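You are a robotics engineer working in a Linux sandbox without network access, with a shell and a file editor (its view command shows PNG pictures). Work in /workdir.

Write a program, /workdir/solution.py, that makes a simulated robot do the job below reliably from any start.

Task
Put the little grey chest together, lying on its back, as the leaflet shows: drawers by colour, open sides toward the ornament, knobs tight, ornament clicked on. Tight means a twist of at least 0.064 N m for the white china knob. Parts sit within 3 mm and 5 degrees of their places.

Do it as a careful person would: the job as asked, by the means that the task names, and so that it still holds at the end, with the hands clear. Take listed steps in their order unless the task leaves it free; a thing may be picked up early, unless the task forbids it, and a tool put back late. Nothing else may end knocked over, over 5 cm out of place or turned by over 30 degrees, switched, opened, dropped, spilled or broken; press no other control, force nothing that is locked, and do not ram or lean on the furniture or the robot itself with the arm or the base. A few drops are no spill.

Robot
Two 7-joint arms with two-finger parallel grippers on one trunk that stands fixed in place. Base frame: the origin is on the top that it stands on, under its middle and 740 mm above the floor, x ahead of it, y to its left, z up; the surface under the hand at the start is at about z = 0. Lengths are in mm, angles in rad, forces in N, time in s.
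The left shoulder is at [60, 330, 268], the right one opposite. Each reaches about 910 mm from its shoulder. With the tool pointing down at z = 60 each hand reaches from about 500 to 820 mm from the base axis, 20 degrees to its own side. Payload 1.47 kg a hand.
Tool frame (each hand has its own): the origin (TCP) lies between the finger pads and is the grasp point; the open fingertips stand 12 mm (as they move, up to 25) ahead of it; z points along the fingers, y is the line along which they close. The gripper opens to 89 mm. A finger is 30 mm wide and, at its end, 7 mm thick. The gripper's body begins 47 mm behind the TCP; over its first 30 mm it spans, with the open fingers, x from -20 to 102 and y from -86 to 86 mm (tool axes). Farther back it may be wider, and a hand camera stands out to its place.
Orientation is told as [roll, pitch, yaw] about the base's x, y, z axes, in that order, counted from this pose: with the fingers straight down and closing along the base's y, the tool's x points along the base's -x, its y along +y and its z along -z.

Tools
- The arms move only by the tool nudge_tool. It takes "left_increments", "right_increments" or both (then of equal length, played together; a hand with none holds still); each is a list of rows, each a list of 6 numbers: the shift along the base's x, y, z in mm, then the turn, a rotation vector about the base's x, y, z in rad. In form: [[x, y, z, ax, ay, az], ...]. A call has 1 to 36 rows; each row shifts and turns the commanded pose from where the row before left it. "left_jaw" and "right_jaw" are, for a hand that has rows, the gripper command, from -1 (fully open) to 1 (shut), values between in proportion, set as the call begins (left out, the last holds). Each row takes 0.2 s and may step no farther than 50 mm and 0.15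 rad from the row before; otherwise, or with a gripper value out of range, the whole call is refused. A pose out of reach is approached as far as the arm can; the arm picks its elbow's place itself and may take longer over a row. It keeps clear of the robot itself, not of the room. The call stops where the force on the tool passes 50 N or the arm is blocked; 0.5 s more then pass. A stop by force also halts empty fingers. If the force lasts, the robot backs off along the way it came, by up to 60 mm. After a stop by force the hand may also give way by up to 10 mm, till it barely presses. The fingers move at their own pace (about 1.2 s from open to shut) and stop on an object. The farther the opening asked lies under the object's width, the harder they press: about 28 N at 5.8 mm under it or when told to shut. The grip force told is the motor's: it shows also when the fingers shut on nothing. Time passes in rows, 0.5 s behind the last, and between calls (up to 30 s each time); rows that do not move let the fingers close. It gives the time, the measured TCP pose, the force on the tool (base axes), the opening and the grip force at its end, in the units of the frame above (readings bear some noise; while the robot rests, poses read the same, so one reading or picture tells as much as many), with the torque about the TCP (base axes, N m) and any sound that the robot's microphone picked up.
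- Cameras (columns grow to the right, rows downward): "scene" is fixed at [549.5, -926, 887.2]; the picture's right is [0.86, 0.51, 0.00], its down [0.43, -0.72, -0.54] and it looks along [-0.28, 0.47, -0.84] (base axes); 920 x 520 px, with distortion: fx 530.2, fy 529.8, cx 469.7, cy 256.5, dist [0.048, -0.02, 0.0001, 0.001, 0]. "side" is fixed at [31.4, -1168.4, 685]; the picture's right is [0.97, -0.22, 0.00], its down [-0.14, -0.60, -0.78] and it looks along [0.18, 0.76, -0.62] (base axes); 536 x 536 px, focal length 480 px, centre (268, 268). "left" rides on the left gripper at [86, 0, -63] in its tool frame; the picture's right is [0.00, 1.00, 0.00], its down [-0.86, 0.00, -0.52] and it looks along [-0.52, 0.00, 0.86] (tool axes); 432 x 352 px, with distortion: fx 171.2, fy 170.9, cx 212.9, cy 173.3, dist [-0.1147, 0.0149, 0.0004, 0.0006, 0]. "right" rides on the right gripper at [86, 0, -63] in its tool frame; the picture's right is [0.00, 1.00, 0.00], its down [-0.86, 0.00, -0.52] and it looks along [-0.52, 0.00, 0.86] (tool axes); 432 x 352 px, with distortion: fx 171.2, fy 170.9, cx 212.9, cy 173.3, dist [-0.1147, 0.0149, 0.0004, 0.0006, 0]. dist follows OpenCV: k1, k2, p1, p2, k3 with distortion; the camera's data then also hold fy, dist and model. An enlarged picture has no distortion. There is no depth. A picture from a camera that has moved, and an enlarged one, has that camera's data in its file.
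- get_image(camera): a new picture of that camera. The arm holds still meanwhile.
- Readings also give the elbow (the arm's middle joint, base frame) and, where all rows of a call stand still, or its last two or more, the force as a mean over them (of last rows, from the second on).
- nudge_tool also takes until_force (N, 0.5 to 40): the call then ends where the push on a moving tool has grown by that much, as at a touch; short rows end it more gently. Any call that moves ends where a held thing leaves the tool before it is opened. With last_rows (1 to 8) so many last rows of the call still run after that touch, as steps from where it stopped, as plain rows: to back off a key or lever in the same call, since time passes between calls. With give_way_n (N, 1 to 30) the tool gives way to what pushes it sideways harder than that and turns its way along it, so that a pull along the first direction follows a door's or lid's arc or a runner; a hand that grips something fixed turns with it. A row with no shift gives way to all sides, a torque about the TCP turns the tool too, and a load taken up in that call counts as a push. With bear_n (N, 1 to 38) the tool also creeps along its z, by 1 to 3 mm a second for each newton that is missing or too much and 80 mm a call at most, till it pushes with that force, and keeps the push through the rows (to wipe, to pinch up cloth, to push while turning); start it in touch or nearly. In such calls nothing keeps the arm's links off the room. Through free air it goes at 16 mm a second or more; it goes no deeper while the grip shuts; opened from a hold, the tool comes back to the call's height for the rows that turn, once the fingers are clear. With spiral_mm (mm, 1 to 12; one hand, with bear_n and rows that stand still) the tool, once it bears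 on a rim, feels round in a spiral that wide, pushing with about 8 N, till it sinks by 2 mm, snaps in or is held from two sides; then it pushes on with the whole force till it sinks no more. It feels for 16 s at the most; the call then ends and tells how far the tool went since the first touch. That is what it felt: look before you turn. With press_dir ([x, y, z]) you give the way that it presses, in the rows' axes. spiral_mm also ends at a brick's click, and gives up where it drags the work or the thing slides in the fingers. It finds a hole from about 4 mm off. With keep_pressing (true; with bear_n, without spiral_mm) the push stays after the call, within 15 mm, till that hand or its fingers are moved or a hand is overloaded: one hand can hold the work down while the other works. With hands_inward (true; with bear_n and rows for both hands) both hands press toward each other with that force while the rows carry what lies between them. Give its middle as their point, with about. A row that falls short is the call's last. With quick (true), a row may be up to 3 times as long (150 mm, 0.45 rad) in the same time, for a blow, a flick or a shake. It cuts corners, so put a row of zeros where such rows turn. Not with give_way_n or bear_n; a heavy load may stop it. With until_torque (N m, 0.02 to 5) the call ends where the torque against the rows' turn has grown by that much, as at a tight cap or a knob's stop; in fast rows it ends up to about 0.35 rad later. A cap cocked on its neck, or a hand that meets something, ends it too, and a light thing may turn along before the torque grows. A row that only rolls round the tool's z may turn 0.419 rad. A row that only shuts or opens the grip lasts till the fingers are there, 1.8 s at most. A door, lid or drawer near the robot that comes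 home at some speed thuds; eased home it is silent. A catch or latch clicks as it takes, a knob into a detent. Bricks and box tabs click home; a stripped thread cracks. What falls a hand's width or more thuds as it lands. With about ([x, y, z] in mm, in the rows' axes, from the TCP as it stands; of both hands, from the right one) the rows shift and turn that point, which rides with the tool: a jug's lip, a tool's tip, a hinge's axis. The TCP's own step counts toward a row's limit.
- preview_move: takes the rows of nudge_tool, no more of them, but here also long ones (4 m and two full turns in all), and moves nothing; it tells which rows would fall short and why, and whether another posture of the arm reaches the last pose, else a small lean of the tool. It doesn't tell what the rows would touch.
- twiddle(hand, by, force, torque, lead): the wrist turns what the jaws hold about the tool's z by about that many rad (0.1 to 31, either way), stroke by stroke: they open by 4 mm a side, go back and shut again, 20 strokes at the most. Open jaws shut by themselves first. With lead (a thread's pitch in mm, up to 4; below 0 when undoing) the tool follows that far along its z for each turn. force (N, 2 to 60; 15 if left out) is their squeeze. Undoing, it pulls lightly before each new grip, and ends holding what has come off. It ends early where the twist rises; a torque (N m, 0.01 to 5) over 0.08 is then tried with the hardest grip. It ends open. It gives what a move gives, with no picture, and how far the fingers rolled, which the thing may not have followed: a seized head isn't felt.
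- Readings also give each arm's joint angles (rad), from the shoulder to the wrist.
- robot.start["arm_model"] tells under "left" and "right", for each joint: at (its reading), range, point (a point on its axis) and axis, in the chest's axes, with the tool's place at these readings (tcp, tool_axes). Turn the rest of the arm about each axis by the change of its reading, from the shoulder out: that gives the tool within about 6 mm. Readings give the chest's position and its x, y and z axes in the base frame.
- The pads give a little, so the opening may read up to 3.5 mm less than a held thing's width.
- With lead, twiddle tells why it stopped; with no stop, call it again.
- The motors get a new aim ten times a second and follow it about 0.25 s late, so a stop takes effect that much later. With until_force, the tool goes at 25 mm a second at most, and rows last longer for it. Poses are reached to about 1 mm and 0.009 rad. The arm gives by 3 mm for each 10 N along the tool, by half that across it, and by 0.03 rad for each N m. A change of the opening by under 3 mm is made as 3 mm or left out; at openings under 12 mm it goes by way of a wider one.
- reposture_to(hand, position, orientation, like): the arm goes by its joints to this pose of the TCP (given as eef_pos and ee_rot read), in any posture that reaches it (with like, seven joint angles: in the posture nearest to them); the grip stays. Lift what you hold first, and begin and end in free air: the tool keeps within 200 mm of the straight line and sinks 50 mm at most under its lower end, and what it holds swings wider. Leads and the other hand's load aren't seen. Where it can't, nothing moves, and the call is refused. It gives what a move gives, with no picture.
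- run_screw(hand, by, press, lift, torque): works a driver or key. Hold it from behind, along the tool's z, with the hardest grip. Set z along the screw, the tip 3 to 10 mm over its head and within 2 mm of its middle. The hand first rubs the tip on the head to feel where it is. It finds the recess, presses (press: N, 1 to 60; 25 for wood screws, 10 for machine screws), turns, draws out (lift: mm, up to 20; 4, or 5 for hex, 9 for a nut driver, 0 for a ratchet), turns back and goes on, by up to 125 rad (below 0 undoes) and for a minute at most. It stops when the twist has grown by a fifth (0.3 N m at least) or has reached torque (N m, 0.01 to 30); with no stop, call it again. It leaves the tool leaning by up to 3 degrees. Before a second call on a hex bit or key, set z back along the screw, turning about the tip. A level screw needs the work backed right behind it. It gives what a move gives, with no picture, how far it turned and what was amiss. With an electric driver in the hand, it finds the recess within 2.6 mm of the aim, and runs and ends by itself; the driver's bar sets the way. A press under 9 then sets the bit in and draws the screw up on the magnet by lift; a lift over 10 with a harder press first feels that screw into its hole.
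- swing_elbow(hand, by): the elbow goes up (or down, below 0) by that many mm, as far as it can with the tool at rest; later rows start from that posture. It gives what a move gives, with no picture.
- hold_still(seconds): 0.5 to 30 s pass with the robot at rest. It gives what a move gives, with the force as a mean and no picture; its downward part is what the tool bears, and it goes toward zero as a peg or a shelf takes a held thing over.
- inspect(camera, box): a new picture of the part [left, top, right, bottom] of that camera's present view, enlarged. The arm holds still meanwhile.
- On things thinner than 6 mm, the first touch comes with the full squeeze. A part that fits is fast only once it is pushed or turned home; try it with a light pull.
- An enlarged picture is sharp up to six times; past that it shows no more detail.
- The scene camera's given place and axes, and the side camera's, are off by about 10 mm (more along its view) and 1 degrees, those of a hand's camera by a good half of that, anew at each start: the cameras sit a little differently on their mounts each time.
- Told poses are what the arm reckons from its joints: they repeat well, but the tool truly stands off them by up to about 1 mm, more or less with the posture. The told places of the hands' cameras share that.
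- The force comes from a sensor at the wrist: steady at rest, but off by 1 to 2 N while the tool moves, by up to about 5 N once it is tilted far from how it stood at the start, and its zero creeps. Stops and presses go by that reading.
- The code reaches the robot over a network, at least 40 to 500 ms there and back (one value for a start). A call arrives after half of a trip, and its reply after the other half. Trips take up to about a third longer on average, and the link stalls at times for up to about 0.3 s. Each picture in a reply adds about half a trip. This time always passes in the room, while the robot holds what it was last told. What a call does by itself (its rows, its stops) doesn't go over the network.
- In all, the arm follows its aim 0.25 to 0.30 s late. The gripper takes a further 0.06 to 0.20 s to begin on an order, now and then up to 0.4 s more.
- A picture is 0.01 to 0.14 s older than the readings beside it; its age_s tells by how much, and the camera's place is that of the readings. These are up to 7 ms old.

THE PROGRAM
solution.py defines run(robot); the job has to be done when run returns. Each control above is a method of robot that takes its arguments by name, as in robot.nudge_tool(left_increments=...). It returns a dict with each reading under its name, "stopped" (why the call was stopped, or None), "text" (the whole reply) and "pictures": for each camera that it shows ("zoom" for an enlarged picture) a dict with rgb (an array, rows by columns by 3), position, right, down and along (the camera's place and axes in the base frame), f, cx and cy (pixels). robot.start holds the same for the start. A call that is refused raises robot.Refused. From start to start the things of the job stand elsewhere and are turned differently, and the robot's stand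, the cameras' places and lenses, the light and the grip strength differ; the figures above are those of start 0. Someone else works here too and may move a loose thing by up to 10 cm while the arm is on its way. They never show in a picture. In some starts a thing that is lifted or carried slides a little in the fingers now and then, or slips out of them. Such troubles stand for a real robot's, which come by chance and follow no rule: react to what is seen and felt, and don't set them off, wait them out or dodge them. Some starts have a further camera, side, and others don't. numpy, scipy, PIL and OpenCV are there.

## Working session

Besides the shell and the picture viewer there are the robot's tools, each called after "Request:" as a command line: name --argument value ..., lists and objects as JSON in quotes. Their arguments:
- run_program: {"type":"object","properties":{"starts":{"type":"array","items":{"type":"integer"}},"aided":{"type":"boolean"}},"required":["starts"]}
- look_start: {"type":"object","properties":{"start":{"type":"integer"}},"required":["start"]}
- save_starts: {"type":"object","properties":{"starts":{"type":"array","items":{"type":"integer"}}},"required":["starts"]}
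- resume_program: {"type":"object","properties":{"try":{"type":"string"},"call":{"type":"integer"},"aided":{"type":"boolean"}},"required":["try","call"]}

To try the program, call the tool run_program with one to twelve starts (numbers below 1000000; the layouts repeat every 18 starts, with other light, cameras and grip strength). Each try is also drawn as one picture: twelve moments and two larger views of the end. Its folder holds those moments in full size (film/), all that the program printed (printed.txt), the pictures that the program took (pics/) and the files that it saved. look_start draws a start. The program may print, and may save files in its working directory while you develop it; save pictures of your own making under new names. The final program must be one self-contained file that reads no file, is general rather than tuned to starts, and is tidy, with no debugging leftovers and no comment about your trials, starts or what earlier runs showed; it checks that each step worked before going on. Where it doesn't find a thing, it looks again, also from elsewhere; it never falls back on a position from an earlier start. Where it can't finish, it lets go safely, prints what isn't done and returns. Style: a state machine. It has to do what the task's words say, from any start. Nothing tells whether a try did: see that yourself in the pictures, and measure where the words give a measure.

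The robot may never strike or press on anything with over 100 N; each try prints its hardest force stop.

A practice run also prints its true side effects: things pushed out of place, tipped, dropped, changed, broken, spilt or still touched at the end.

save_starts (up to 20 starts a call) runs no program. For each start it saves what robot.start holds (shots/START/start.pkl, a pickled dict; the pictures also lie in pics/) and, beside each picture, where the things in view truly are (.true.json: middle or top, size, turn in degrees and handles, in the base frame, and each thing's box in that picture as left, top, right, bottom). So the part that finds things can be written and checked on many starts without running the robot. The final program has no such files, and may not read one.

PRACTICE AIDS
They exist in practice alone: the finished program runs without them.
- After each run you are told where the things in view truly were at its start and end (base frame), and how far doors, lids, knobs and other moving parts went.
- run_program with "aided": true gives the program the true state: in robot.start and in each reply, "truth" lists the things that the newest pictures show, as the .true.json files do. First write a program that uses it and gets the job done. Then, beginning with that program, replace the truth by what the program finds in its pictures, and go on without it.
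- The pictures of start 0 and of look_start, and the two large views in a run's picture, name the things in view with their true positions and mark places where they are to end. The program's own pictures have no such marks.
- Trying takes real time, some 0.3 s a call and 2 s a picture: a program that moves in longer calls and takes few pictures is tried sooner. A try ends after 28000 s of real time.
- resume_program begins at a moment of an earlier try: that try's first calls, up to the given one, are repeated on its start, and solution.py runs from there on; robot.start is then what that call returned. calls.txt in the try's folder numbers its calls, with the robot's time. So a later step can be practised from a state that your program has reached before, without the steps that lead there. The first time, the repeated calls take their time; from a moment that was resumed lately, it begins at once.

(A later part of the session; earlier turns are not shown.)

```bash
cd /workdir; ls; ls dev | head -100; ls runs | tail -5; wc -l src/* solution.py dev/final_030.py; cat dev/p_stress3.py; diff -r src dev/src_030
```

```text
dev
pics
runs
shots
solution.py
src
start0
v
base.py
benches.py
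bound.pkl
build.py
calls.py
col.py
drops.py
dump.py
ed.py
ends.py
final_030.py
good_022.py
kin.py
leaf.py
lib.py
load.py
m6.npy
meas.py
mont.py
p1.py
p2.py
p_drop.py
p_stress.py
p_stress2.py
p_stress3.py
p_up.py
pics.py
probe.py
show.py
slips.py
src_030
src_bak1
src_bak2
src_bak3
src_bak4
src_bak5
src_bak6
st.py
stops.py
t10.py
t11.py
t12.py
t13.py
t14.py
t15.py
t16.py
t17.py
t18.py
t19.py
t2.py
t20.py
t21.py
t22.py
t23.py
t24.py
t25.py
t26.py
t27.py
t28.py
t3.py
t30.py
t31.py
t32.py
t33.py
t34.py
t35.py
t36.py
t37.py
t38.py
t39.py
t39f.py
t4.py
t40.py
t41.py
t42.py
t43.py
t44.py
t45.py
t46.py
t47.py
t48.py
t49.py
t5.py
t50.py
t51.py
t52.py
t53.py
t54.py
t55.py
t56.py
t57.py
t58.py
t59.py
t6.py
t60.py
t61.py
t62.py
t7.py
t8.py
t9.py
030_start95
030_start96
030_start97
030_start98
030_start99
    20 src/00_head.py
    94 src/10_geom.py
   196 src/15_shapes.py
   240 src/20_arm.py
   151 src/25_room.py
    63 src/30_view.py
    96 src/32_find.py
   186 src/35_fit.py
    93 src/37_tumbled.py
   207 src/40_bench.py
   220 src/50_plan.py
   133 src/55_crew.py
   553 src/60_job.py
  2340 solution.py
  2200 dev/final_030.py
  6792 total
import random
PATIENCE = 9
class StressJob(Job):
    """Drops parts on purpose over the chest."""
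    def next(self):
        state = Job.next(self)
        if self.part is not None:
            i = self.bench.parts.index(self.part)
            if i > 8: self.part = None; return State.FINISH
            self.to_drop = random.random() < (self.p_div if i < 3 else 0.6)
        return state
    def carry(self):
        arm, reach = self.arm, self.errand.place
        if getattr(self, 'to_drop', 0):
            self.to_drop = 0
            self.park(self.planner.other(arm))
            self.cross(arm, reach.joints, reach.high)
            at = put(self.bench.chest, (random.uniform(-85, 85), random.uniform(-50, 65), 0))
            side = np.random.normal(0, 5, 2)
            arm.step(np.r_[at[:2] - arm.pose[:2, 3] - 2 * side, random.uniform(-30, 20), 0, 0, 0], 14)
            part, arm.load = arm.load, None
            arm.rows([[*side, 0, 0, 0, 0]] * 3, arm.width + 8)
            note('   DROP', self.part.name, at.round())
            arm.load = part
            arm.rows([[0] * 6] * 8, 0)
        return Job.carry(self)
_print = print
def print(*a, **k):
    if k or str(a[0]).startswith(('Not done', 'Trace', 'real', 'The chest')): _print(*a if k else (str(a[0])[:600 if 'Trace' in str(a[0]) else 50],) + a[1:], **k)
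def _run(robot):
    job = StressJob(robot); seed = int(abs(job.arms[0].pose[0, 3] * 1000 + job.arms[1].pose[1, 3] * 77)) % 100000; random.seed(seed); np.random.seed(seed)
    job.p_div = 0.2
    job.run()
diff -r src/00_head.py dev/src_030/00_head.py
7d6
< import heapq
diff -r src/37_tumbled.py dev/src_030/37_tumbled.py
39c39
< def likely_poses(views, shape, colour, place, others, pile):
---
> def likely_poses(views, shape, colour, place, others):
43c43
<     reach = 35 + 0.5 * half.max()
---
>     reach, pile = 35 + 0.5 * half.max(), 75 if half.min() < 5 else 28   # a board may lie across other things
67,72c67,69
< def fit_anyhow(wide, close, shape, colour, guess, others, pile):
<     """Fits a shape that lies near a guess in any pose: first to its colour in wide views, then to its edges.
< 
<     `pile` is how high above the bench other things may hold it.
<     """
<     found, distinct = likely_poses(wide, shape, colour, put(guess, shape.middle), others, pile), [guess]
---
> def fit_anyhow(wide, close, shape, colour, guess, others):
>     """Fits a shape that lies near a guess in any pose: first to its colour in wide views, then to its edges."""
>     found, distinct = likely_poses(wide, shape, colour, put(guess, shape.middle), others), [guess]
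diff -r src/40_bench.py dev/src_030/40_bench.py
65,68d64
<     def by_chest(self, place, margin):
<         """Whether a place lies within so many mm of the chest's outline."""
<         return inside(place * [1, 1, 0] + RIM / 2 * Z, [(CHEST, self.chest)], margin)
< 
105,113d100
<     def leads(self, part, views, region, fallen):
<         """The poses in which these views may show a lost part, the best first; a fallen one may lie on the chest."""
<         rests, middle = part.kind.all_rests(), part.kind.shape.middle
<         raised = [shifted(rest, FRONT * Z) for rest in rests if fallen]
<         above = (one for one in self.candidates(part, views, region_round(self.chest, 180), raised, {}, 1)
<                  if self.by_chest(put(one[1].pose, middle), 10))
<         below = self.candidates(part, views, region, rests, {}, 0.65)
<         return (best.pose for _, best in heapq.merge(above, below, key=lambda one: -one[0]))
< 
125,126c112
<         known = self.loose(part) + [(other.kind.shape, self.chest @ other.seat) for other in self.parts if other.seated]
<         return inside(put(pose, shape.middle), [thing for thing in known if thing[0] is shape], -2)
---
>         return inside(put(pose, shape.middle), [thing for thing in self.loose(part) if thing[0] is shape], -2)
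135,136c121
<             pile = 85 if self.by_chest(put(guess, shape.middle), 10) else 75 if shape.half.min() < 5 else 28
<             best = fit_anyhow(wide, close, shape, part.colour, guess, others, pile)
---
>             best = fit_anyhow(wide, close, shape, part.colour, guess, others)
147d131
<         level = FRONT if put(pose, KNOB.middle)[2] > FRONT else 0
150c134
<             guesses = [flat(*place[:2], level, yaw) @ rest for rest in KNOBS.all_rests()
---
>             guesses = [flat(*place[:2], 0, yaw) @ rest for rest in KNOBS.all_rests()
diff -r src/60_job.py dev/src_030/60_job.py
431,432c431,432
<             for guess in itertools.islice(bench.leads(part, views, region, fallen=last[2, 3] > RIM / 2), 4):
<                 place = put(guess, part.kind.shape.middle)
---
>             for _, guess in itertools.islice(bench.candidates(part, views, region, part.kind.all_rests(), {}, 0.65), 4):
>                 place = put(guess.pose, part.kind.shape.middle)
435c435
<                     if self.examine(guess, [view for view in views if view.sees(place[None])[0]]):
---
>                     if self.examine(guess.pose, [view for view in views if view.sees(place[None])[0]]):
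```

```bash
cd /workdir; cat src/40_bench.py src/37_tumbled.py
```

```text
# ---------------------------------------------------------------- what is known of the bench

NEARLY = STANDING * [1, 1, 0.3, 0.5, 0.5, 0.4]          # for a thing that has been seen before
PUSHED = STANDING * [1.5, 1.5, 0.3, 1, 1, 1]            # for a thing that may have been pushed a little
FIRM = STANDING * [0.15, 0.15, 0.5, 0.4, 0.4, 0.06]     # for a thing whose pose is all but known
IN_CELL = np.array([0.8, 0.8, 0.2, 0.001, 0.001, 0.015])    # for a drawer in the chest
ADVANCES = (0, -8, 8, -16, 16)      # by how much a camera may sit ahead of its told place


def region_round(pose, reach):
    return np.clip(pose[:2, 3] + [[-reach], [reach]], *TABLE)


def nearest_views(views, shape, pose, count=3):
    middle = put(pose, [shape.middle])
    showing = [view for view in views if view.sees(middle, 12)[0]]
    return sorted(showing, key=lambda view: norm(view.pose[:3, 3] - middle[0]))[:count]


class Bench:
    """Where the chest and its parts were last seen."""

    def __init__(self, bases):
        self.bases = bases
        self.chest = None
        self.parts = leaflet()
        self.rack = None
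        self.floor_plan = self.bare = None

    def assembly(self, without=None):
        return joined([(CHEST, np.eye(4))] + [(part.kind.shape, part.seat) for part in self.parts
                                              if part.seated and part is not without])

    def loose(self, without=None):
        return [(RACK, self.rack)] * (self.rack is not None) + [
            (part.kind.shape, part.pose) for part in self.parts
            if not part.seated and part.pose is not None and part is not without]

    def things(self, without=None):
        return ([] if self.chest is None else [(self.assembly(without), self.chest)]) + self.loose(without)

    def find_chest(self, views, region=TABLE):
        """Looks for the chest in these views and tells whether it is there."""
        shape = self.assembly()
        found = Plan(views, RIM, region, 4).match(CHEST, np.eye(4), "grey", np.arange(0, math.tau, 0.08), 3)
        fits = [fit([view.advanced(by)], shape, pose, STANDING * [2, 2, 3, 1, 1, 0.5])
                for score, pose in found if score > 0.75 * found[0][0]
                for view in nearest_views(views, shape, pose, 1) for by in ADVANCES]
        best = max(fits, key=lambda one: one.support, default=None)
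        note("   chest", np.array([s for s, _ in found]), np.array([f.support for f in fits]))  #DEV
        if best and best.support > 0.5:
            self.chest = slid(np.eye(4), best.pose)
        return bool(best and best.support > 0.5)

    def taken(self, place, part):
        """Whether a place lies within the outline of the chest, of another part or of an arm's base."""
        for shape, pose in self.things(part):
            local = put(inverse(pose), place)[:2]
            if shape is not RACK and (abs(local - shape.middle[:2]) < shape.half[:2] + 8).all():
                return True
        return any(norm((place - base)[:2]) < 80 for base in self.bases)

    def by_chest(self, place, margin):
        """Whether a place lies within so many mm of the chest's outline."""
        return inside(place * [1, 1, 0] + RIM / 2 * Z, [(CHEST, self.chest)], margin)

    def best_fit(self, part, views, guess, slack=STANDING, sure=False):
        """Fits a part near a guess; unless `sure`, it tries each way round that looks alike from above."""
        upright, middle = guess[2, 2] > 0.99, frame(put(guess, part.kind.shape.middle))
        count = 1 if sure else (4 if part.kind is DRAWERS else 1) if upright else 2
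        guesses = [middle @ flat(0, 0, 0, k * math.tau / count) @ inverse(middle) @ guess for k in range(count)]
        slack = slack if upright else np.maximum(slack, [0, 0, 1.5, 0.04, 0.04, 0])
        fits = [(fit(views, part.kind.shape, pose, slack, self.things(part)), pose) for pose in guesses]
        best, pose = max(fits, key=lambda one: one[0].evidence)
        best.pose = slid(pose, best.pose)
        return best

    def candidates(self, part, views, region, rests, plans, if_taken):
        """The places where these views may show a loose part in one of these rests, as (score, fit), the best first.

        `plans` keeps the views' last plan by its height. Where another thing lies, a score is multiplied by `if_taken`.
        """
        kind, shape, found = part.kind, part.kind.shape, []
        for rest in rests:
            top = round(put(rest, np.vstack(shape.pieces()[kind is DRAWERS:]))[:, 2].max() - 3 * (kind is KNOBS))
            if top not in plans:
                plans.clear()
                plans[top] = Plan(views, top, region)
            yaws = [0] if kind is KNOBS and abs(rest[2, 2]) > 0.99 else np.arange(0, math.pi, 4 / shape.high[0])
            for score, pose in plans[top].match(shape, rest, part.colour, yaws, 14):
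                place = put(pose, shape.middle)
                score *= ramp(-norm(place - self.chest[:3, 3]), -1500, -450)
                score *= 0 if self.within_twin(part, pose) else if_taken if self.taken(place, part) else 1
                found += [(score, pose, place)] if score > 0.4 else []
        found.sort(key=lambda one: -one[0])
        while found:
            alike = [one for one in found if norm((one[2] - found[0][2])[:2]) < 28]
            found = [one for one in found if not any(one is other for other in alike)]
            fits = [self.best_fit(part, nearest_views(views, shape, pose), pose) for _, pose, _ in alike]
            note("   find", part.name, [(round(a[0], 2), round(f.support, 2), f.count, f.pose[2, :3].round(1).tolist()) for a, f in zip(alike, fits)])  #DEV
            yield alike[0][0], max(fits, key=lambda one: one.evidence + 0.06 * one.count * (one.pose[2, 2] > 0.99))

    def leads(self, part, views, region, fallen):
        """The poses in which these views may show a lost part, the best first; a fallen one may lie on the chest."""
        rests, middle = part.kind.all_rests(), part.kind.shape.middle
        raised = [shifted(rest, FRONT * Z) for rest in rests if fallen]
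        above = (one for one in self.candidates(part, views, region_round(self.chest, 180), raised, {}, 1)
                 if self.by_chest(put(one[1].pose, middle), 10))
        below = self.candidates(part, views, region, rests, {}, 0.65)
        return (best.pose for _, best in heapq.merge(above, below, key=lambda one: -one[0]))

    def find(self, part, views, region, rests, plans):
        """Looks in these views for a loose part that lies in one of these rests, and tells whether it is there."""
        for score, best in self.candidates(part, views, region, rests, plans, 0):
            if best.support > max(0.3, 1.05 - score) and not self.taken(put(best.pose, part.kind.shape.middle), part):
                part.pose = best.pose
                return True
        return False

    def within_twin(self, part, pose):
        """Whether a part in this pose would be where another of its shape is known to be."""
        shape = part.kind.shape
        known = self.loose(part) + [(other.kind.shape, self.chest @ other.seat) for other in self.parts if other.seated]
        return inside(put(pose, shape.middle), [thing for thing in known if thing[0] is shape], -2)

    def make_out(self, part, wide, close, guess):
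        """Finds just how a part lies near a guess, from wide and enlarged views, and tells whether it is there."""
        kind, shape, others = part.kind, part.kind.shape, self.things(part)
        if kind is KNOBS:
            pose = self.fit_knob(part, wide + close, guess)
            found = np.mean([fit([view], shape, pose, FIRM, others).support for view in close or wide]) > 0.6
        else:
            pile = 85 if self.by_chest(put(guess, shape.middle), 10) else 75 if shape.half.min() < 5 else 28
            best = fit_anyhow(wide, close, shape, part.colour, guess, others, pile)
            place, rest = put(best.pose, shape.middle), shape.lying(kind.nearest_rest(best.pose)[0])
            resting = slid(flat(*place[:2], 0, yaw_of(best.pose @ inverse(rest))) @ rest, best.pose)
            pose, found = resting if apart(resting, best.pose, 60) < 3 else best.pose, best.support > 0.52
        if not found or self.within_twin(part, pose):
            return False
        part.pose = pose
        return True

    def fit_knob(self, part, views, pose):
        """Tries a knob in each way that it may lie, round a place that follows the best fit."""
        level = FRONT if put(pose, KNOB.middle)[2] > FRONT else 0
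        for _ in range(4):
            place = put(pose, KNOB.middle)
            guesses = [flat(*place[:2], level, yaw) @ rest for rest in KNOBS.all_rests()
                       for yaw in ALL_ROUND[:1 if abs(rest[2, 2]) > 0.99 else 6]]
            fits = [self.best_fit(part, views, guess, STANDING * [0.6, 0.6, 1, 1, 1, 1.5]) for guess in guesses]
            note("   knob", [(round(one.support, 2), round(one.evidence), one.pose[2, :3].round(1).tolist()) for one in sorted(fits, key=lambda one: -one.evidence)[:4]])  #DEV
            pose = max(fits, key=lambda one: one.evidence).pose
            if norm(put(pose, KNOB.middle) - place) < 2:
                break
        return pose

    def fit_rack(self, views, guesses):
        """Fits the rack near the best of these guesses, if the views bear that out."""
        others = [thing for thing in self.things() if thing[0] is not RACK]
        fits = [fit(nearest_views(views, RACK, pose, 4), RACK, pose, PUSHED, others) for pose in guesses]
        best = max(fits, key=lambda one: one.evidence)
        note("   rack", np.array([one.support for one in fits]), difference(best.pose, guesses[0]).round(2))  #DEV
        if best.support > 0.6:
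            self.rack = slid(np.eye(4), best.pose)

    def follow_neighbours(self, part, views):
        """Fits anew what lies near a part, which may have pushed it as it fell."""
        if self.rack is not None and apart(self.rack, part.pose, 0) < 200:
            self.fit_rack(views, [self.rack])
        for other in self.parts:
            loose = other is not part and not other.seated and other.pose is not None
            if loose and apart(other.pose, part.pose, 0) < 160:
                seen = self.best_fit(other, views, other.pose, PUSHED, sure=True)
                note("   neighbour", other.name, round(seen.support, 2), difference(seen.pose, other.pose).round(2))  #DEV
                other.pose = seen.pose if seen.support > 0.6 else other.pose

    def find_all(self, views):
        """Finds the parts as they are supplied, the rack under the dividers, and where the bench is bare."""
        plans = {}
        for part in self.parts:
            self.find(part, views, TABLE, part.kind.all_rests()[:1], plans)
        racked = [part.pose for part in self.parts if part.kind.stands and part.pose is not None]
        if racked:
            self.rack = flat(*np.mean(racked, axis=0)[:2, 3], 0, yaw_of(racked[0]))
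            self.fit_rack(views, [self.rack @ frame(20 * k * Y) for k in range(len(racked) - 3, 4 - len(racked))])
        self.floor_plan = Plan(views, 0, TABLE, 5)
        bare = self.floor_plan.mean(lambda tones: likeness(tones, "table")) > 0.45
        self.bare = 5 * (ndimage.distance_transform_edt(bare) - ndimage.distance_transform_edt(~bare))
        self.floor_plan.layers = None  #DEV

    def openness(self, points):
        """How far round each point the bench was bare at first; below zero where something lay."""
        cells = (points[:, :2] - self.floor_plan.origin) / self.floor_plan.cell
        return ndimage.map_coordinates(self.bare, cells.T[::-1], order=1, mode="nearest")

    def bare_under(self, balls):
        """Whether the bench was bare under those of these balls that hang low."""
        low = balls[balls[:, 2] - balls[:, 3] < 65]
        return (self.openness(low) > 0.4 * low[:, 3]).all()

    def free_spots(self):
        """The places that were bare for a good way round, those in easy reach first."""
        spots = self.floor_plan.places[::6, ::6][self.bare[::6, ::6] > 35]
        spots = spots[(abs(spots[:, 0] - 290) < 190) & (abs(spots[:, 1]) < 700)]
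        return sorted(spots, key=lambda spot: norm(spot - [300, 0, 0]))


# ---------------------------------------------------------------- a thing that may lie anyhow

SQUARE = np.vstack([np.linspace(a, b, 6, endpoint=False) for a, b in chain((1, 1), (-1, 1), (-1, -1), (1, -1), (1, 1))])
FACES = np.array([np.roll(np.c_[np.ones(len(SQUARE)), SQUARE], axis, axis=1) for axis in range(3)])


class Silhouette:
    """Where a view shows a colour, leaving out what the robot or other things may hide."""

    def __init__(self, view, colour, place, others):
        gain = likeness(np.log(view.image + 3) - table_tone(view), colour) - 0.5
        gain *= np.kron(view.range > norm(place - view.pose[:3, 3]), np.ones((4, 4)))[:view.size[1], :view.size[0]]
        for shape, pose in others:
            points = put(pose, shape.balls()[:, :3])
            if norm(points.mean(axis=0) - place) < 260 and view.sees(points).any():
                hull, covered = cv2.convexHull(np.rint(view.pixels(points)).astype(np.int32)), np.zeros(gain.shape)
                covered = cv2.polylines(cv2.fillConvexPoly(covered, hull, 1), [hull], True, 1, 2) > 0
                alike = colour == "wood" and shape in (LONG_DIVIDER, SHORT_DIVIDER)
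                gain[covered] = 0 if alike else np.maximum(gain[covered], -0.15)
        gain[[0, -1]] = 0
        self.view, self.sums = view, np.float32(np.cumsum(gain, axis=1) - gain / 2)

    def overlap(self, half, places, rotations):
        """For boxes in many poses, how many more pixels they cover with the colour than without it.

        By Green's theorem the sum over a face is that of the rows' running sums along its rim.
        """
        eye = np.einsum("nji,nj->ni", rotations, self.view.pose[:3, 3] - places)
        side = np.sign(eye) * (abs(eye) > half)
        rims = (FACES * half * side[..., None, None]).reshape(len(places), -1, 3) @ rotations.transpose(0, 2, 1)
        pixels = self.view.pixels(rims + places[:, None]).reshape(-1, len(SQUARE), 2)
        onward = np.roll(pixels, 1, axis=1)
        sums = self.view.sample((pixels + onward) / 2, self.sums) * (onward - pixels)[..., 1]
        return (sums.sum(axis=1).reshape(-1, 3) * side).sum(axis=1)


def likely_poses(views, shape, colour, place, others, pile):
    """The poses near a place in which a shape's box best covers the colour in these views, the best first."""
    silhouettes = [Silhouette(view, colour, place, others) for view in views]
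    half, chance, count, trials = shape.half, np.random.default_rng(0), 60, 30
    reach = 35 + 0.5 * half.max()
    places, rotations = place + chance.normal(0, reach / 6, (count, 3)), Rotation.random(count, 0).as_matrix()
    for scale in np.geomspace(1, 0.03, 40):
        steps = chance.normal(0, scale, (count, trials, 6)) * (chance.random((count, trials, 6)) < 0.5)
        steps[:, 0] = 0
        steps = steps.reshape(-1, 6)
        rotations = np.repeat(rotations, trials, axis=0)
        places = np.repeat(places, trials, axis=0) + np.einsum("nij,nj->ni", rotations, 16 * steps[:, :3])
        rotations = rotations @ Rotation.from_rotvec(25 * steps[:, 3:] / shape.levers).as_matrix()
        lying = abs(rotations[:, 2]) @ half
        places[:, :2] = np.clip(places[:, :2], place[:2] - reach, place[:2] + reach)
        places[:, 2] = np.clip(places[:, 2], lying - 2, lying + pile)
        scores = sum(silhouette.overlap(half, places, rotations) for silhouette in silhouettes)
        best = scores.reshape(count, trials).argmax(axis=1) + np.arange(count) * trials
        places, rotations, scores = places[best], rotations[best], scores[best]
    return [(scores[i], frame(places[i], rotations[i]) @ frame(-shape.middle)) for i in np.argsort(-scores)]


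def inside(points, things, margin):
    """Whether any of the points lies in the box round one of the things."""
    return any((abs(put(inverse(pose), points) - shape.middle) < shape.half + margin).all(axis=-1).any()
               for shape, pose in things)


def fit_anyhow(wide, close, shape, colour, guess, others, pile):
    """Fits a shape that lies near a guess in any pose: first to its colour in wide views, then to its edges.

    `pile` is how high above the bench other things may hold it.
    """
    found, distinct = likely_poses(wide, shape, colour, put(guess, shape.middle), others, pile), [guess]
    for score, pose in found:
        spans = (put(pose, shape.corners)[:, None] - put(other, shape.corners) for other in distinct)
        if score > 0.85 * found[0][0] and all(np.linalg.norm(span, axis=2).min(axis=1).max() > 5 for span in spans):
            distinct.append(pose)

    def varied(pose, changes):
        return [pose @ frame(shape.middle) @ twist(change) @ frame(-shape.middle) for change in changes]

    def refit(views, poses, slack):
        fits = [fit(views, shape, pose, slack * step, others, pose @ frame(shape.middle)) for pose in poses]
        fits = sorted(fits, key=lambda one: (inside(put(one.pose, shape.middle), solid, 2), -one.evidence))
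        note("   anyhow", len(distinct), [(round(one.support, 2), round(one.evidence), one.pose[2, :3].round(1).tolist()) for one in fits[:4]])  #DEV
        return fits

    solid = [thing for thing in others if thing[0] in (LONG_DIVIDER, SHORT_DIVIDER)]
    step = np.r_[1, 1, 1, 1 / shape.levers]
    flips, jolts = math.pi * np.eye(6)[[3, 4, 5]], np.random.default_rng(0).normal(0, 3, (8, 6)) * step
    fits = refit(wide, [flipped for pose in distinct[:7] for flipped in [pose] + varied(pose, flips)], 3)
    fits = refit(wide, [one.pose for one in fits[:6]] + varied(fits[0].pose, jolts), 3)
    fits = refit(wide + close, [one.pose for one in fits[:3]] + varied(fits[0].pose, flips), 2.1)
    return refit(wide + close, [fits[0].pose], 1)[0]
```

```bash
cd /workdir; sed -n 1,290p src/60_job.py
```

```text
# ---------------------------------------------------------------- the job

# By how much the aim is shifted, in the seat's axes, at each try to enter it.
TRIES = [(0, 0), (0, 0), (0, 0.8), (0, -0.8), (0.9, 0), (-0.9, 0), (0.7, 0.7), (-0.7, -0.7), (0.7, -0.7), (-0.7, 0.7)]
# How a part may have shifted in the fingers: the slack, its swing about the pads, and by what support that has to win.
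SHIFTS = [((2.1, 2.1, 0.3, 0.001, 0.002, 0.004), 0, 0), ((2.1, 2.1, 6, 0.001, 0.004, 0.004), 0, 0.05),
          *(((6, 0.5, 6, 0.001, 0.04, 0.004), swing, 0.15 + abs(swing)) for swing in (0, -0.1, 0.1))]
TIGHT = 0.12        # N m, well over the 0.064 that is asked
THREAD = 1.0        # the pitch of the knobs' studs
SAG = 0.3           # mm by which an arm gives for each newton along the tool
PATIENCE = 20       # setbacks or detours with one part before the job is given up


class State(Enum):
    SURVEY = auto()
    NEXT = auto()
    PICK = auto()
    CARRY = auto()
    AIM = auto()
    INSERT = auto()
    BACK_OFF = auto()
    TIGHTEN = auto()
    CLICK = auto()
    CHECK = auto()
    SET_ASIDE = auto()
    HAND_OVER = auto()
    RECOVER = auto()
    FIND_PART = auto()
    DRAG = auto()
    FIND_CHEST = auto()
    REROUTE = auto()
    REVISIT = auto()
    PULL_OUT = auto()
    FINISH = auto()
    STOP = auto()


class Job(Crew):
    """The state machine: each state is the method of its name and returns the next state."""

    def __init__(self, robot):
        super().__init__(robot)
        self.part = self.errand = self.arm = None
        self.seat = None        # the part's seat as last sighted from the working hand
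        self.tries = 0          # to enter that seat
        self.snapped = False    # whether the part has been heard to snap in
        self.setbacks = []      # with this part, each with the state in which it came
        self.examined = None    # the part's pose as it was last made out from all round
        self.asides = 0         # how often it has been set aside
        self.misses = 0         # how often a hand has failed to take it as it now lies

    def run(self, state=State.SURVEY):
        while state is not State.STOP:
            snapshot(self, state)  #DEV
            try:
                state = getattr(self, state.name.lower())()
            except (Setback, self.robot.Refused) as trouble:
                print(f"{state.name}: {trouble}")
                note(f"!!! {state.name}: {trouble}")  #DEV
                self.setbacks.append((state, type(trouble)))
                state = State.RECOVER
        missing = [part.name for part in self.bench.parts if not part.done]
        print("Not done: " + ", ".join(missing) if missing else "The chest is put together.")

    # ---- getting to know the bench

    def survey(self):
        """Looks over the bench, fits the cameras to the chest and finds the parts."""
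        for arm in self.arms:
            x, y, _ = arm.pose[:3, 3]
            arm.move(frame((min(x, 400), y, 340), arm.pose[:3, :3]), 40)
        for arm in sorted(self.arms, key=lambda arm: arm.side * arm.pose[1, 3]):
            self.park(arm)
        views = {arm: list(filter(None, [self.look_from(arm, pose) for pose in self.stations(arm)]))
                 for arm in self.arms}
        everything = sum(views.values(), [])
        if not self.bench.find_chest(everything):
            raise Setback("the chest is not in sight")
        nearer, farther = sorted(self.arms, key=lambda arm: norm(arm.base - self.bench.chest[:3, 3]))
        self.calibrate(nearer, views[nearer], STANDING * [1, 1, 0.3, 0.3, 0.3, 1])
        self.calibrate(farther, views[farther], np.array([0.6, 0.6, 0.5, 0.002, 0.002, 0.003]))
        self.bench.find_all(everything)
        return State.NEXT

    def calibrate(self, arm, survey_views, slack):
        """Finds how a camera truly sits on its hand, from pictures of the chest taken all round it."""
        chest = self.bench.chest
        near = list(self.look_round(arm, put(chest, Z * RIM), (0, 1.5, 3.0, -1.5)))
        far = [view for view in survey_views if view.sees(put(chest, CHEST.corners)).sum() >= 6]
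        for views in (near or far, near or far, near + far):
            result = max((fit([view.advanced(by) for view in views], CHEST, chest, slack, calibrate=True)
                          for by in ADVANCES), key=lambda one: one.support)
            note("   mount" + "s" * (views is near), arm.name, len(views), round(result.support, 2), result.mount[:3, 3].round(2), (1e3 * turn_of(result.mount[:3, :3])).round(1), result.pose[:3, 3].round(2))  #DEV
            chest = slid(chest, result.pose)
            for view in near + survey_views:
                view.mount = result.mount
        if result.support < 0.65:
            raise Setback(f"the {arm.name} camera's pictures of the chest do not agree")
        arm.mount, self.bench.chest = result.mount, chest

    def next(self):
        """Turns to the leaflet's next part."""
        self.part = next((part for part in self.bench.parts if not part.done), None)
        self.tries = self.asides = self.misses = 0
        self.snapped, self.setbacks = False, []
        return State.PICK if self.part else State.FINISH

    # ---- taking a part

    def pick(self):
        """Looks at the part from close by, closes the fingers on it and lifts it."""
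        part = self.part
        if part.pose is None:
            return State.FIND_PART
        if self.misses > 1 and part.pose is self.examined and part.pose[2, 2] < 0.99:
            return State.DRAG
        errand = self.errand = self.planner.errand(part)
        arm = self.arm = errand.pick.arm
        note("   errand", arm.name, errand.pick.joints.round(2), round(errand.pick.merit), round(errand.place.merit), errand.aside is not None, part.pose[:3, 3].round())  #DEV
        self.rise(arm)
        arm.set_opening(errand.hold.opening)
        self.come_near(errand.pick)
        planned = part.pose
        self.sight_part()
        if apart(part.pose, planned, 60) > 18:
            raise Setback(f"the {part.name} lies otherwise than it did")
        with self.following(errand.pick):
            arm.go(part.pose @ errand.grip @ frame(-Z * 32), 12, until_force=15)
            self.grasp(errand, part.pose @ errand.grip)
        self.rise(arm)
        return self.delivery()

    def delivery(self):
        """The state that follows once the part is in the fingers."""
        if self.errand.onward:
            return State.HAND_OVER
        return State.CARRY if self.errand.aside is None else State.SET_ASIDE

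    def sight_part(self):
        """Measures how the part lies, from where the hand stands off from it."""
        arm, part, shape, last = self.arm, self.part, self.part.kind.shape, self.part.pose
        views, examined = [self.look(arm)], last is self.examined
        sure = examined or last[2, 2] < 0.99
        seen = self.bench.best_fit(part, views, last, STANDING * [1, 1, 0.3, 1, 1, 1], sure)
        note("   seen", round(seen.support, 2), seen.count, difference(seen.pose, last).round(3))  #DEV
        if seen.support > 0.7:
            part.pose = seen.pose
        elif not examined and not self.bench.find(part, views, region_round(last, 190),
                                                  [shifted(last, put(last, shape.middle) * [-1, -1, 0])], {}):
            raise Lost(f"the {part.name} is not where it was")
        views += self.look_closely(arm, put(part.pose, shape.surround(14)))
        seen = Fit(part.pose)
        for slack in (NEARLY, NEARLY, FIRM):
            seen = fit(views, shape, seen.pose, slack, self.bench.things(part))
        note("   close", round(seen.support, 2), seen.count, difference(seen.pose, part.pose).round(3))  #DEV
        if seen.support < (0.5 if examined else 0.7):
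            raise Lost(f"what lies there does not look like the {part.name}")
        part.pose = part.kind.nearest_twin(slid(part.pose, seen.pose), last)
        self.examined = part.pose if examined else None

    def grasp(self, errand, goal):
        """Goes the last bit to a pose and closes the fingers on the part."""
        arm, part, hold = errand.pick.arm, self.part, errand.hold
        arm.go(goal, 4, until_force=6)
        arm.set_opening(0)
        note("   grip", arm.width, (inverse(goal) @ arm.pose)[:3, 3].round(2), arm.reading("force"))  #DEV
        if abs(arm.width - hold.width) > 3:
            width = arm.width
            arm.set_opening(hold.opening if width > 2 else 0)
            raise Missed(f"the fingers closed to {width:.0f} mm, not on the {part.name}")
        held = inverse(errand.grip)
        held = shifted(held, (put(inverse(arm.pose) @ part.pose, hold.centre) - put(held, hold.centre)) * [1, 0, 1])
        arm.load, arm.gripped, arm.taken, arm.held, self.misses = part, arm.width, held, held, 0

    def set_aside(self):
        """Puts the part down on a free spot, to be taken again."""
        arm, errand = self.arm, self.errand
        self.come_near(errand.place)
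        goal = errand.aside @ inverse(arm.held)
        with self.following(errand.place):
            if arm.move(shifted(goal, 10 * Z), 6, until_force=6):
                arm.move(shifted(goal, -5 * Z), 0.7, until_force=3)
            if apart(goal, arm.pose, 0) > 16:
                raise Blocked(f"the {self.part.name} meets something before it is down")
        note("   aside", (inverse(goal) @ arm.pose)[:3, 3].round(2), arm.reading("force"), errand.aside[:3, 3].round())  #DEV
        self.part.pose, arm.load = errand.aside, None
        arm.set_opening(errand.hold.opening)
        self.asides += 1
        return State.PICK if self.asides < PATIENCE else State.FINISH

    def hand_over(self):
        """Holds the part out between the arms, where the other hand takes it the right way round."""
        giver, part, errand = self.arm, self.part, self.errand
        taker, onward = errand.onward.pick.arm, errand.onward
        self.come_near(errand.place)
        with self.following(errand.place):
            giver.go(errand.place.goal)
            part.pose = giver.pose @ giver.held
            taker.set_opening(onward.hold.opening)
            self.come_near(onward.pick)
            giver.set_opening(0)
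            taker.go(part.pose @ onward.grip @ frame(-Z * 32), 12, until_force=10)
            self.grasp(onward, part.pose @ onward.grip)
        giver.load, self.arm, self.errand = None, taker, onward
        giver.set_opening(errand.hold.opening)
        self.rise(giver)
        return self.delivery()

    # ---- putting it in

    def carry(self):
        """Brings the part over the chest and makes sure that the chest is still there."""
        self.come_near(self.errand.place)
        self.sight_chest([self.look(self.arm)], NEARLY)
        self.seat = self.bench.chest @ self.part.seat
        return State.AIM

    def sight_chest(self, views, slack):
        """Fits the chest with what is in it to these views, and returns its pose as they show it."""
        arm, bench = self.arm, self.bench
        held = [(self.part.kind.shape, arm.pose @ arm.held)] if arm.load else []
        chest = fit(views, bench.assembly(), bench.chest, slack, held + bench.loose(self.part))
        note("   chest", round(chest.support, 2), chest.count, difference(chest.pose, bench.chest).round(3))  #DEV
        doubted_before = any(trouble is ChestLost for _, trouble in self.setbacks)
        if chest.support < (0.45 if doubted_before else 0.62):
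            raise ChestLost("the chest is not where it was")
        bench.chest = slid(bench.chest, chest.pose)
        return chest.pose

    def entry_pose(self):
        """The tool's pose at which the held part meets its seat."""
        return at_entry(self.part, self.seat, self.errand.twin) @ inverse(self.arm.held)

    def aim(self):
        """Holds the part over its seat and measures both in the same pictures."""
        arm, kind = self.arm, self.part.kind
        for _ in range(3):
            known = self.measure_grip([self.look(arm)])
            if lean_of(self.entry_pose()) > 0.3:
                raise Setback(f"the {self.part.name} has swung round in the fingers")
            arm.go(shifted(self.entry_pose(), Z * (kind.hover + 6 * (not known))), 12, until_force=10)
            views = [self.look(arm)]
            mouth = put(self.seat, kind.shape.corners) * [1, 1, 0] + Z * kind.entry
            views += self.look_closely(arm, np.vstack([put(arm.pose @ arm.held, kind.shape.surround(14)), mouth]))
            known = self.measure_grip(views)
            self.measure_seat(views)
            if known and apart(shifted(self.entry_pose(), Z * kind.hover), arm.pose, 70) < 4:
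                return State.INSERT
        raise Setback(f"the {self.part.name} cannot be made out in the fingers")

    def measure_grip(self, views):
        """Finds how the part sits in the fingers, and tells whether it could be made out there."""
        arm, shape, fits = self.arm, self.part.kind.shape, []
        pads = arm.pose @ frame(Z * (fingertips_ahead(arm.width) - 6))
        for slack, swing, lead in SHIFTS[:None if len(shape.lines) else 2]:
            guess = pads @ frame(rotation=turn(Y * swing)) @ inverse(pads) @ arm.pose
            found = fit(views, shape, guess @ (arm.taken if lead < 0.1 else arm.held), np.array(slack), hinge=pads)
            slight = fits and apart(found.pose, fits[0][1].pose, 60) < 3
            fits.append((found.support - lead * (0.2 if self.tries % 3 == 2 else 2 if slight else 1), found))
        best = max(fits, key=lambda one: one[0])[1]
        note("   held", [f[1] is best for f in fits].index(True), np.array([f[1].support for f in fits]).round(2), best.count, difference(inverse(arm.pose) @ fits[0][1].pose, arm.taken).round(3), difference(inverse(arm.pose) @ (fits[1][1] if best is fits[0][1] else best).pose, arm.taken).round(3))  #DEV
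        if best.support > 0.35:
            arm.held = inverse(arm.pose) @ best.pose
        return best.support > 0.35

    def measure_seat(self, views):
        """Finds the part's seat: for a knob, the stud of its drawer."""
        seat = self.sight_chest(views, FIRM) @ self.part.seat
        if self.part.kind is KNOBS:
            drawer = self.fit_drawer(views, seat, IN_CELL)
            note("   drawer", round(drawer.support, 2), drawer.count, difference(drawer.pose @ frame(Z * 70), seat).round(3))  #DEV
            seat[:3, 3] = put(drawer.pose, Z * (FRONT - FLOOR))
        self.seat = flat(*seat[:3, 3], yaw_of(seat))

    def fit_drawer(self, views, front, slack):
        """Fits the drawer under the held knob, with its front near a pose."""
        others = [(KNOB, self.arm.pose @ self.arm.held), (self.bench.assembly(), self.bench.chest)]
        return fit(views, DRAWER, front @ frame(Z * (FLOOR - FRONT)), slack, others)

    def insert(self):
        """Lowers the part into its seat, as far as it goes without force."""
        arm, part, kind = self.arm, self.part, self.part.kind
        entry = shifted(self.entry_pose(), self.seat[:3, :2] @ TRIES[self.tries % len(TRIES)])
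        top, free_torque = entry[2, 3], arm.reading("ft_torque")
        tips = put(entry, [(x, 0, fingertips_ahead(arm.width)) for x in (-15, 15)])[:, 2].min()
        way = min(tips - (self.seat[2, 3] - part.seat[2, 3]) - kind.floor, kind.entry - part.seat[2, 3] + 2)
        arm.settle(shifted(entry, 2.5 * Z), put(arm.held, kind.shape.corners[::2]), 0.5)
        note("   aimed", self.foot_error(), arm.reading("force"), arm.reading("ft_torque"))  #DEV
```

```bash
cd /workdir; sed -n 290,560p src/60_job.py
```

```text
        note("   aimed", self.foot_error(), arm.reading("force"), arm.reading("ft_torque"))  #DEV
        arm.sink_to(top - min(way, 4), 0.6, until_force=3)
        caught = abs((arm.reading("ft_torque") - free_torque) @ entry[:3, 1]) > 0.18 or top - arm.pose[2, 3] < 2.2
        note("   first", not caught, self.foot_error(), arm.reading("force"), arm.reading("ft_torque") - free_torque, bool(arm.reply["stopped"]))  #DEV
        if not caught or kind in (KNOBS, ORNAMENTS):
            arm.sink_to(top - way, 2 if kind.home > 4 else 1, until_force=6)
            note("   down", self.foot_error(), arm.reading("force"), arm.reading("ft_torque") - free_torque, bool(arm.reply["stopped"]))  #DEV
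        if top - arm.pose[2, 3] < kind.home:
            return State.BACK_OFF
        if arm.pose[2, 3] < top - way - 0.7:
            arm.sink_to(top - way, 2)
        return self.leave_in_seat()

    def back_off(self):
        """Lifts a part that has not gone in, to aim anew; a knob that brings its drawer along has caught after all."""
        arm, part, low = self.arm, self.part, self.arm.pose[2, 3]
        arm.sink_to(self.entry_pose()[2, 3] + part.kind.hover, 5)
        if part.kind is KNOBS:
            views = [self.look(arm)]
            views += self.look_closely(arm, put(self.seat, KNOB.surround(20)))
            stayed, rose = (self.fit_drawer(views, shifted(self.seat, lift * Z), FIRM)
                            for lift in (0, arm.pose[2, 3] - low))
            note("   hangs", round(stayed.support, 2), round(rose.support, 2))  #DEV
            if rose.support > stayed.support:
                arm.sink_to(low, 1, until_force=6)
                return self.leave_in_seat()
        self.tries += 1
        if self.tries % 7 == 0:
            raise Setback(f"the {part.name} does not go in")
        return State.AIM

    def leave_in_seat(self):
        """Counts the part as seated; only a knob stays between the fingers."""
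        arm, part = self.arm, self.part
        part.seated, part.pose, arm.load = True, arm.pose @ arm.held, None
        if part.kind is not KNOBS:
            self.let_go()
        return self.fastening()

    def let_go(self):
        self.arm.load = None
        self.arm.set_opening(self.errand.hold.width + 10)

    def foot_error(self):  #DEV
        e = inverse(at_entry(self.part, self.seat, self.errand.twin)) @ self.arm.pose @ self.arm.held  #DEV
        return np.r_[e[:3, 3], 1e3 * turn_of(e[:3, :3])].round(1)  #DEV
  #DEV
    def fastening(self):
        """The state that follows once the part has been let go in its seat."""
        return {KNOBS: State.TIGHTEN, ORNAMENTS: State.CLICK}.get(self.part.kind, State.CHECK)

    def tighten(self):
        """Screws the knob down till the wrist feels it tight."""
        arm, slide = self.arm, self.arm.held[2, 3] - inverse(self.errand.grip)[2, 3]
        for angle in (2, 12, 12, 12, 12, 12):
            reply = arm.call("twiddle", hand=arm.name, by=angle, lead=THREAD, torque=TIGHT)
            note("   twiddle", self.foot_error(), reply.get("fingers rolled"), reply.get("strokes"), reply["stopped"])  #DEV
            if "rose to the torque" in (reply["stopped"] or ""):
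                return State.CHECK
            if reply["stopped"]:
                raise Blocked(f"the screwing stopped: {reply['stopped']}")
            height = max(arm.aim[2, 3] - slide, KNOBS.floor + fingertips_ahead(0))
            arm.go(pointing_down([*self.seat[:2, 3], height], yaw_of(self.errand.place.goal)), 4, until_force=15)
            arm.held, slide = inverse(self.errand.grip), 0
        raise Setback(f"the {self.part.name} does not come tight")

    def press(self, force=None):
        """Feels how far the part's top stands above its place, then pushes on it with this force, if any."""
        arm, part = self.arm, self.part
        x, opening = part.kind.press
        level = part.seat[2, 3] + part.kind.shape.high[2] + fingertips_ahead(opening)
        clear = max(put(part.pose, part.kind.shape.corners)[:, 2].max() + fingertips_ahead(0), level) + 6
        arm.sink_to(max(clear, arm.aim[2, 3]), 10)
        arm.go(pointing_down(put(self.seat, x * X) * [1, 1, 0] + clear * Z, yaw_of(arm.aim)), 10, until_force=15)
        arm.set_opening(opening)
        arm.sink_to(level - 6, 1.5, until_force=4)
        proud = arm.pose[2, 3] - level
        part.pose = self.seat @ flat(0, 0, max(proud, 0), self.errand.twin)
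        note("   press", force, round(proud, 2), arm.reading("force"))  #DEV
        if force:
            self.snapped |= "snap" in arm.rows([np.zeros(6)] * 10, bear_n=force)["text"]
            note("   pressed", round(arm.pose[2, 3] - level, 2), arm.reading("force"), self.snapped)  #DEV
            arm.sink_to(arm.aim[2, 3] + 4 + SAG * force, 5)
        return proud

    def click(self):
        """Presses the ornament onto its pegs till it snaps."""
        for force in (33, 38):
            if not self.snapped:
                self.press(force)
        if not self.snapped:
            raise Setback("the ornament did not click")
        return State.CHECK

    def check(self):
        """Feels whether the part's top is where it belongs, and pushes it home if it stands proud."""
        part, proud = self.part, self.press()
        if proud > 2 and part.kind is not KNOBS:
            self.press(15)
            proud = self.press()
        if proud > 2:
            raise Setback(f"the {part.name} stands {proud:.0f} mm too high")
        if proud < -4:
            part.seated = False
            raise Lost(f"the {part.name} is not in its seat")
        part.done = True
        return State.NEXT

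    # ---- when something goes wrong

    def recover(self):
        """Chooses what to do about the last setback."""
        part, (state, trouble) = self.part, self.setbacks[-1]
        if state is State.FINISH:
            return State.STOP
        if len(self.setbacks) > (PATIENCE if part else 3):
            return State.FINISH
        if part is None:
            return State.SURVEY
        if issubclass(trouble, ChestLost):
            return State.FIND_CHEST
        if self.arm and self.arm.load:
            return State.REROUTE
        if part.seated:
            if trouble is not Setback:
                self.planner.failed.append(self.errand.place)
            stuck = trouble is Setback and state is not State.PULL_OUT and not self.snapped
            return State.PULL_OUT if stuck else State.REVISIT
        if issubclass(trouble, Lost) and state in (State.AIM, State.INSERT, State.BACK_OFF) and part.kind is not KNOBS:
            part.seated = True      # it may have dropped into its seat
            return self.fastening()
        if trouble is Cramped:
            return State.DRAG if part.pose is self.examined else State.FIND_PART
        self.misses += state is State.PICK and issubclass(trouble, Blocked)
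        return State.FIND_PART if issubclass(trouble, Lost) or state is State.DRAG else State.PICK

    def find_part(self):
        """Looks for the part round where it was last seen, then farther afield, and examines likely places."""
        part, bench, passed = self.part, self.bench, []
        last, part.pose = bench.chest if part.pose is None else part.pose, None
        for views, region in self.sweep(last):
            for guess in itertools.islice(bench.leads(part, views, region, fallen=last[2, 3] > RIM / 2), 4):
                place = put(guess, part.kind.shape.middle)
                if all(norm(place - other) > 25 for other in passed):
                    passed.append(place)
                    if self.examine(guess, [view for view in views if view.sees(place[None])[0]]):
                        return State.PICK
        part.pose = last
        raise Lost(f"the {part.name} is not in sight")

    def examine(self, guess, wide):
        """Adds pictures from all round a guessed pose to these, and tells whether they show the part."""
        part, close = self.part, []
        place = put(guess, part.kind.shape.middle)
        for arm in sorted(self.arms, key=lambda arm: abs(norm(arm.base - place) - 350)):
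            if len(close) < 2:
                self.rise(arm)
                arm.set_opening(89)
                for view in self.look_round(arm, place, (0, 1.5, 3.0, -1.5)):
                    if view.sees(place[None])[0]:
                        wide.append(view)
                        close += self.look_closely(arm, put(guess, part.kind.shape.surround(25)))
        found = bool(wide) and self.bench.make_out(part, wide, close, guess)
        note("   examined", found, len(wide), len(close), place.round(), found and put(part.pose, part.kind.shape.middle).round(1), found and part.pose[2, :3].round(2))  #DEV
        self.examined = part.pose
        if found:
            self.bench.follow_neighbours(part, wide + close)
        return found

    def drag(self):
        """Puts the shut fingers on a part that no hand has room to take, and draws it clear of its neighbours."""
        self.misses = 0
        reach, shift = self.planner.drag(self.part)
        note("   drag", reach.arm.name, reach.goal[:3, 3].round(), shift.round())  #DEV
        arm = self.arm = reach.arm
        self.rise(arm)
        arm.set_opening(0)
        self.come_near(reach)
        with self.following(reach):
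            arm.go(reach.goal, 8, until_force=6)
        arm.sink_to(max(reach.goal[2, 3] - 45, fingertips_ahead(0) + 1), 1.5, until_force=3)
        arm.rows([np.zeros(6)] * 3 + [np.r_[shift / 16, 0, 0, 0]] * 16, bear_n=3, press_dir=[0, 0, -1])
        arm.sink_to(reach.near[2, 3], 10)
        self.part.pose = shifted(self.part.pose, shift)
        return State.FIND_PART

    def find_chest(self):
        """Looks for the chest round where it was last seen, then farther afield."""
        self.rise(self.arm)
        if not any(self.bench.find_chest(*sight) for sight in self.sweep(self.bench.chest)):
            raise ChestLost("the chest is not in sight")
        return State.REROUTE

    def reroute(self):
        """Finds another way for the held part: on to where it was bound, or to the bench to be taken anew."""
        part, errand, planner, (state, _) = self.part, self.errand, self.planner, self.setbacks[-1]
        if not self.arm.load:
            return State.REVISIT if part.seated else State.PICK
        ways = [planner.to_other_hand if errand.onward else planner.to_seat] if errand.aside is None else []
        ways.insert(0 if state is State.BACK_OFF or len(self.setbacks) % 3 == 0 else 1, planner.to_bench)
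        self.errand = next(filter(None, (way(part, errand) for way in ways)), errand)
        return self.delivery()

    def straddle(self):
        """Feels for the part in its seat, and returns the pose in which the open fingers would have it between them."""
        arm, part = self.arm, self.part
        if self.press() < -4:
            part.seated = False
            raise Lost(f"the {part.name} is not in its seat")
        goal, arm.held = part.pose @ self.errand.grip, inverse(self.errand.grip)
        arm.sink_to(arm.pose[2, 3] + 8, 4)
        self.let_go()
        arm.go(shifted(goal, Z * (arm.aim[2, 3] - goal[2, 3])), 6, until_force=15)
        goal[2, 3] = max(goal[2, 3], part.kind.floor + fingertips_ahead(self.errand.hold.width))
        return goal

    def revisit(self):
        """Comes back, in another posture if need be, to a part that has been let go in its seat."""
        self.let_go()
        self.errand = self.planner.to_seat(self.part, self.errand) or self.errand
        self.carry()
        if self.part.kind is KNOBS:
            self.arm.go(self.straddle(), 4, until_force=6)
        return self.fastening()

    def pull_out(self):
        """Takes a part that has not gone home out of its seat again."""
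        arm, part, kind, goal = self.arm, self.part, self.part.kind, self.straddle()
        if kind is KNOBS:
            arm.go(goal, 4, until_force=6)
            for _ in range(2):
                if arm.call("twiddle", hand=arm.name, by=-22, lead=-THREAD)["stopped"]:
                    break
            goal, part.pose = arm.aim, arm.aim @ inverse(self.errand.grip)
        self.grasp(self.errand, goal)
        if not arm.sink_to(self.entry_pose()[2, 3] + kind.hover, 3, until_force=12):
            self.let_go()
            raise Setback(f"the {part.name} holds fast")
        part.seated = False
        self.tries += 1
        return State.AIM

    def finish(self):
        """Puts down whatever is still held and takes the hands away."""
        arm, part = self.arm, self.part
        if arm and arm.load:
            with suppress(Setback, self.robot.Refused):
                self.errand = self.planner.to_bench(part, self.errand) or self.errand
                if self.errand.aside is not None:
                    self.set_aside()
        if arm and arm.load:
            arm.load = None
            arm.sink_to(0, 4, until_force=4)
        if arm and part:
            self.let_go()
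            arm.sink_to(max(arm.aim[2, 3], TRAVEL), 20)
            arm.way_in = None
        for arm in self.arms:
            self.park(arm)
        return State.STOP


def run(robot):
    Job(robot).run()
```

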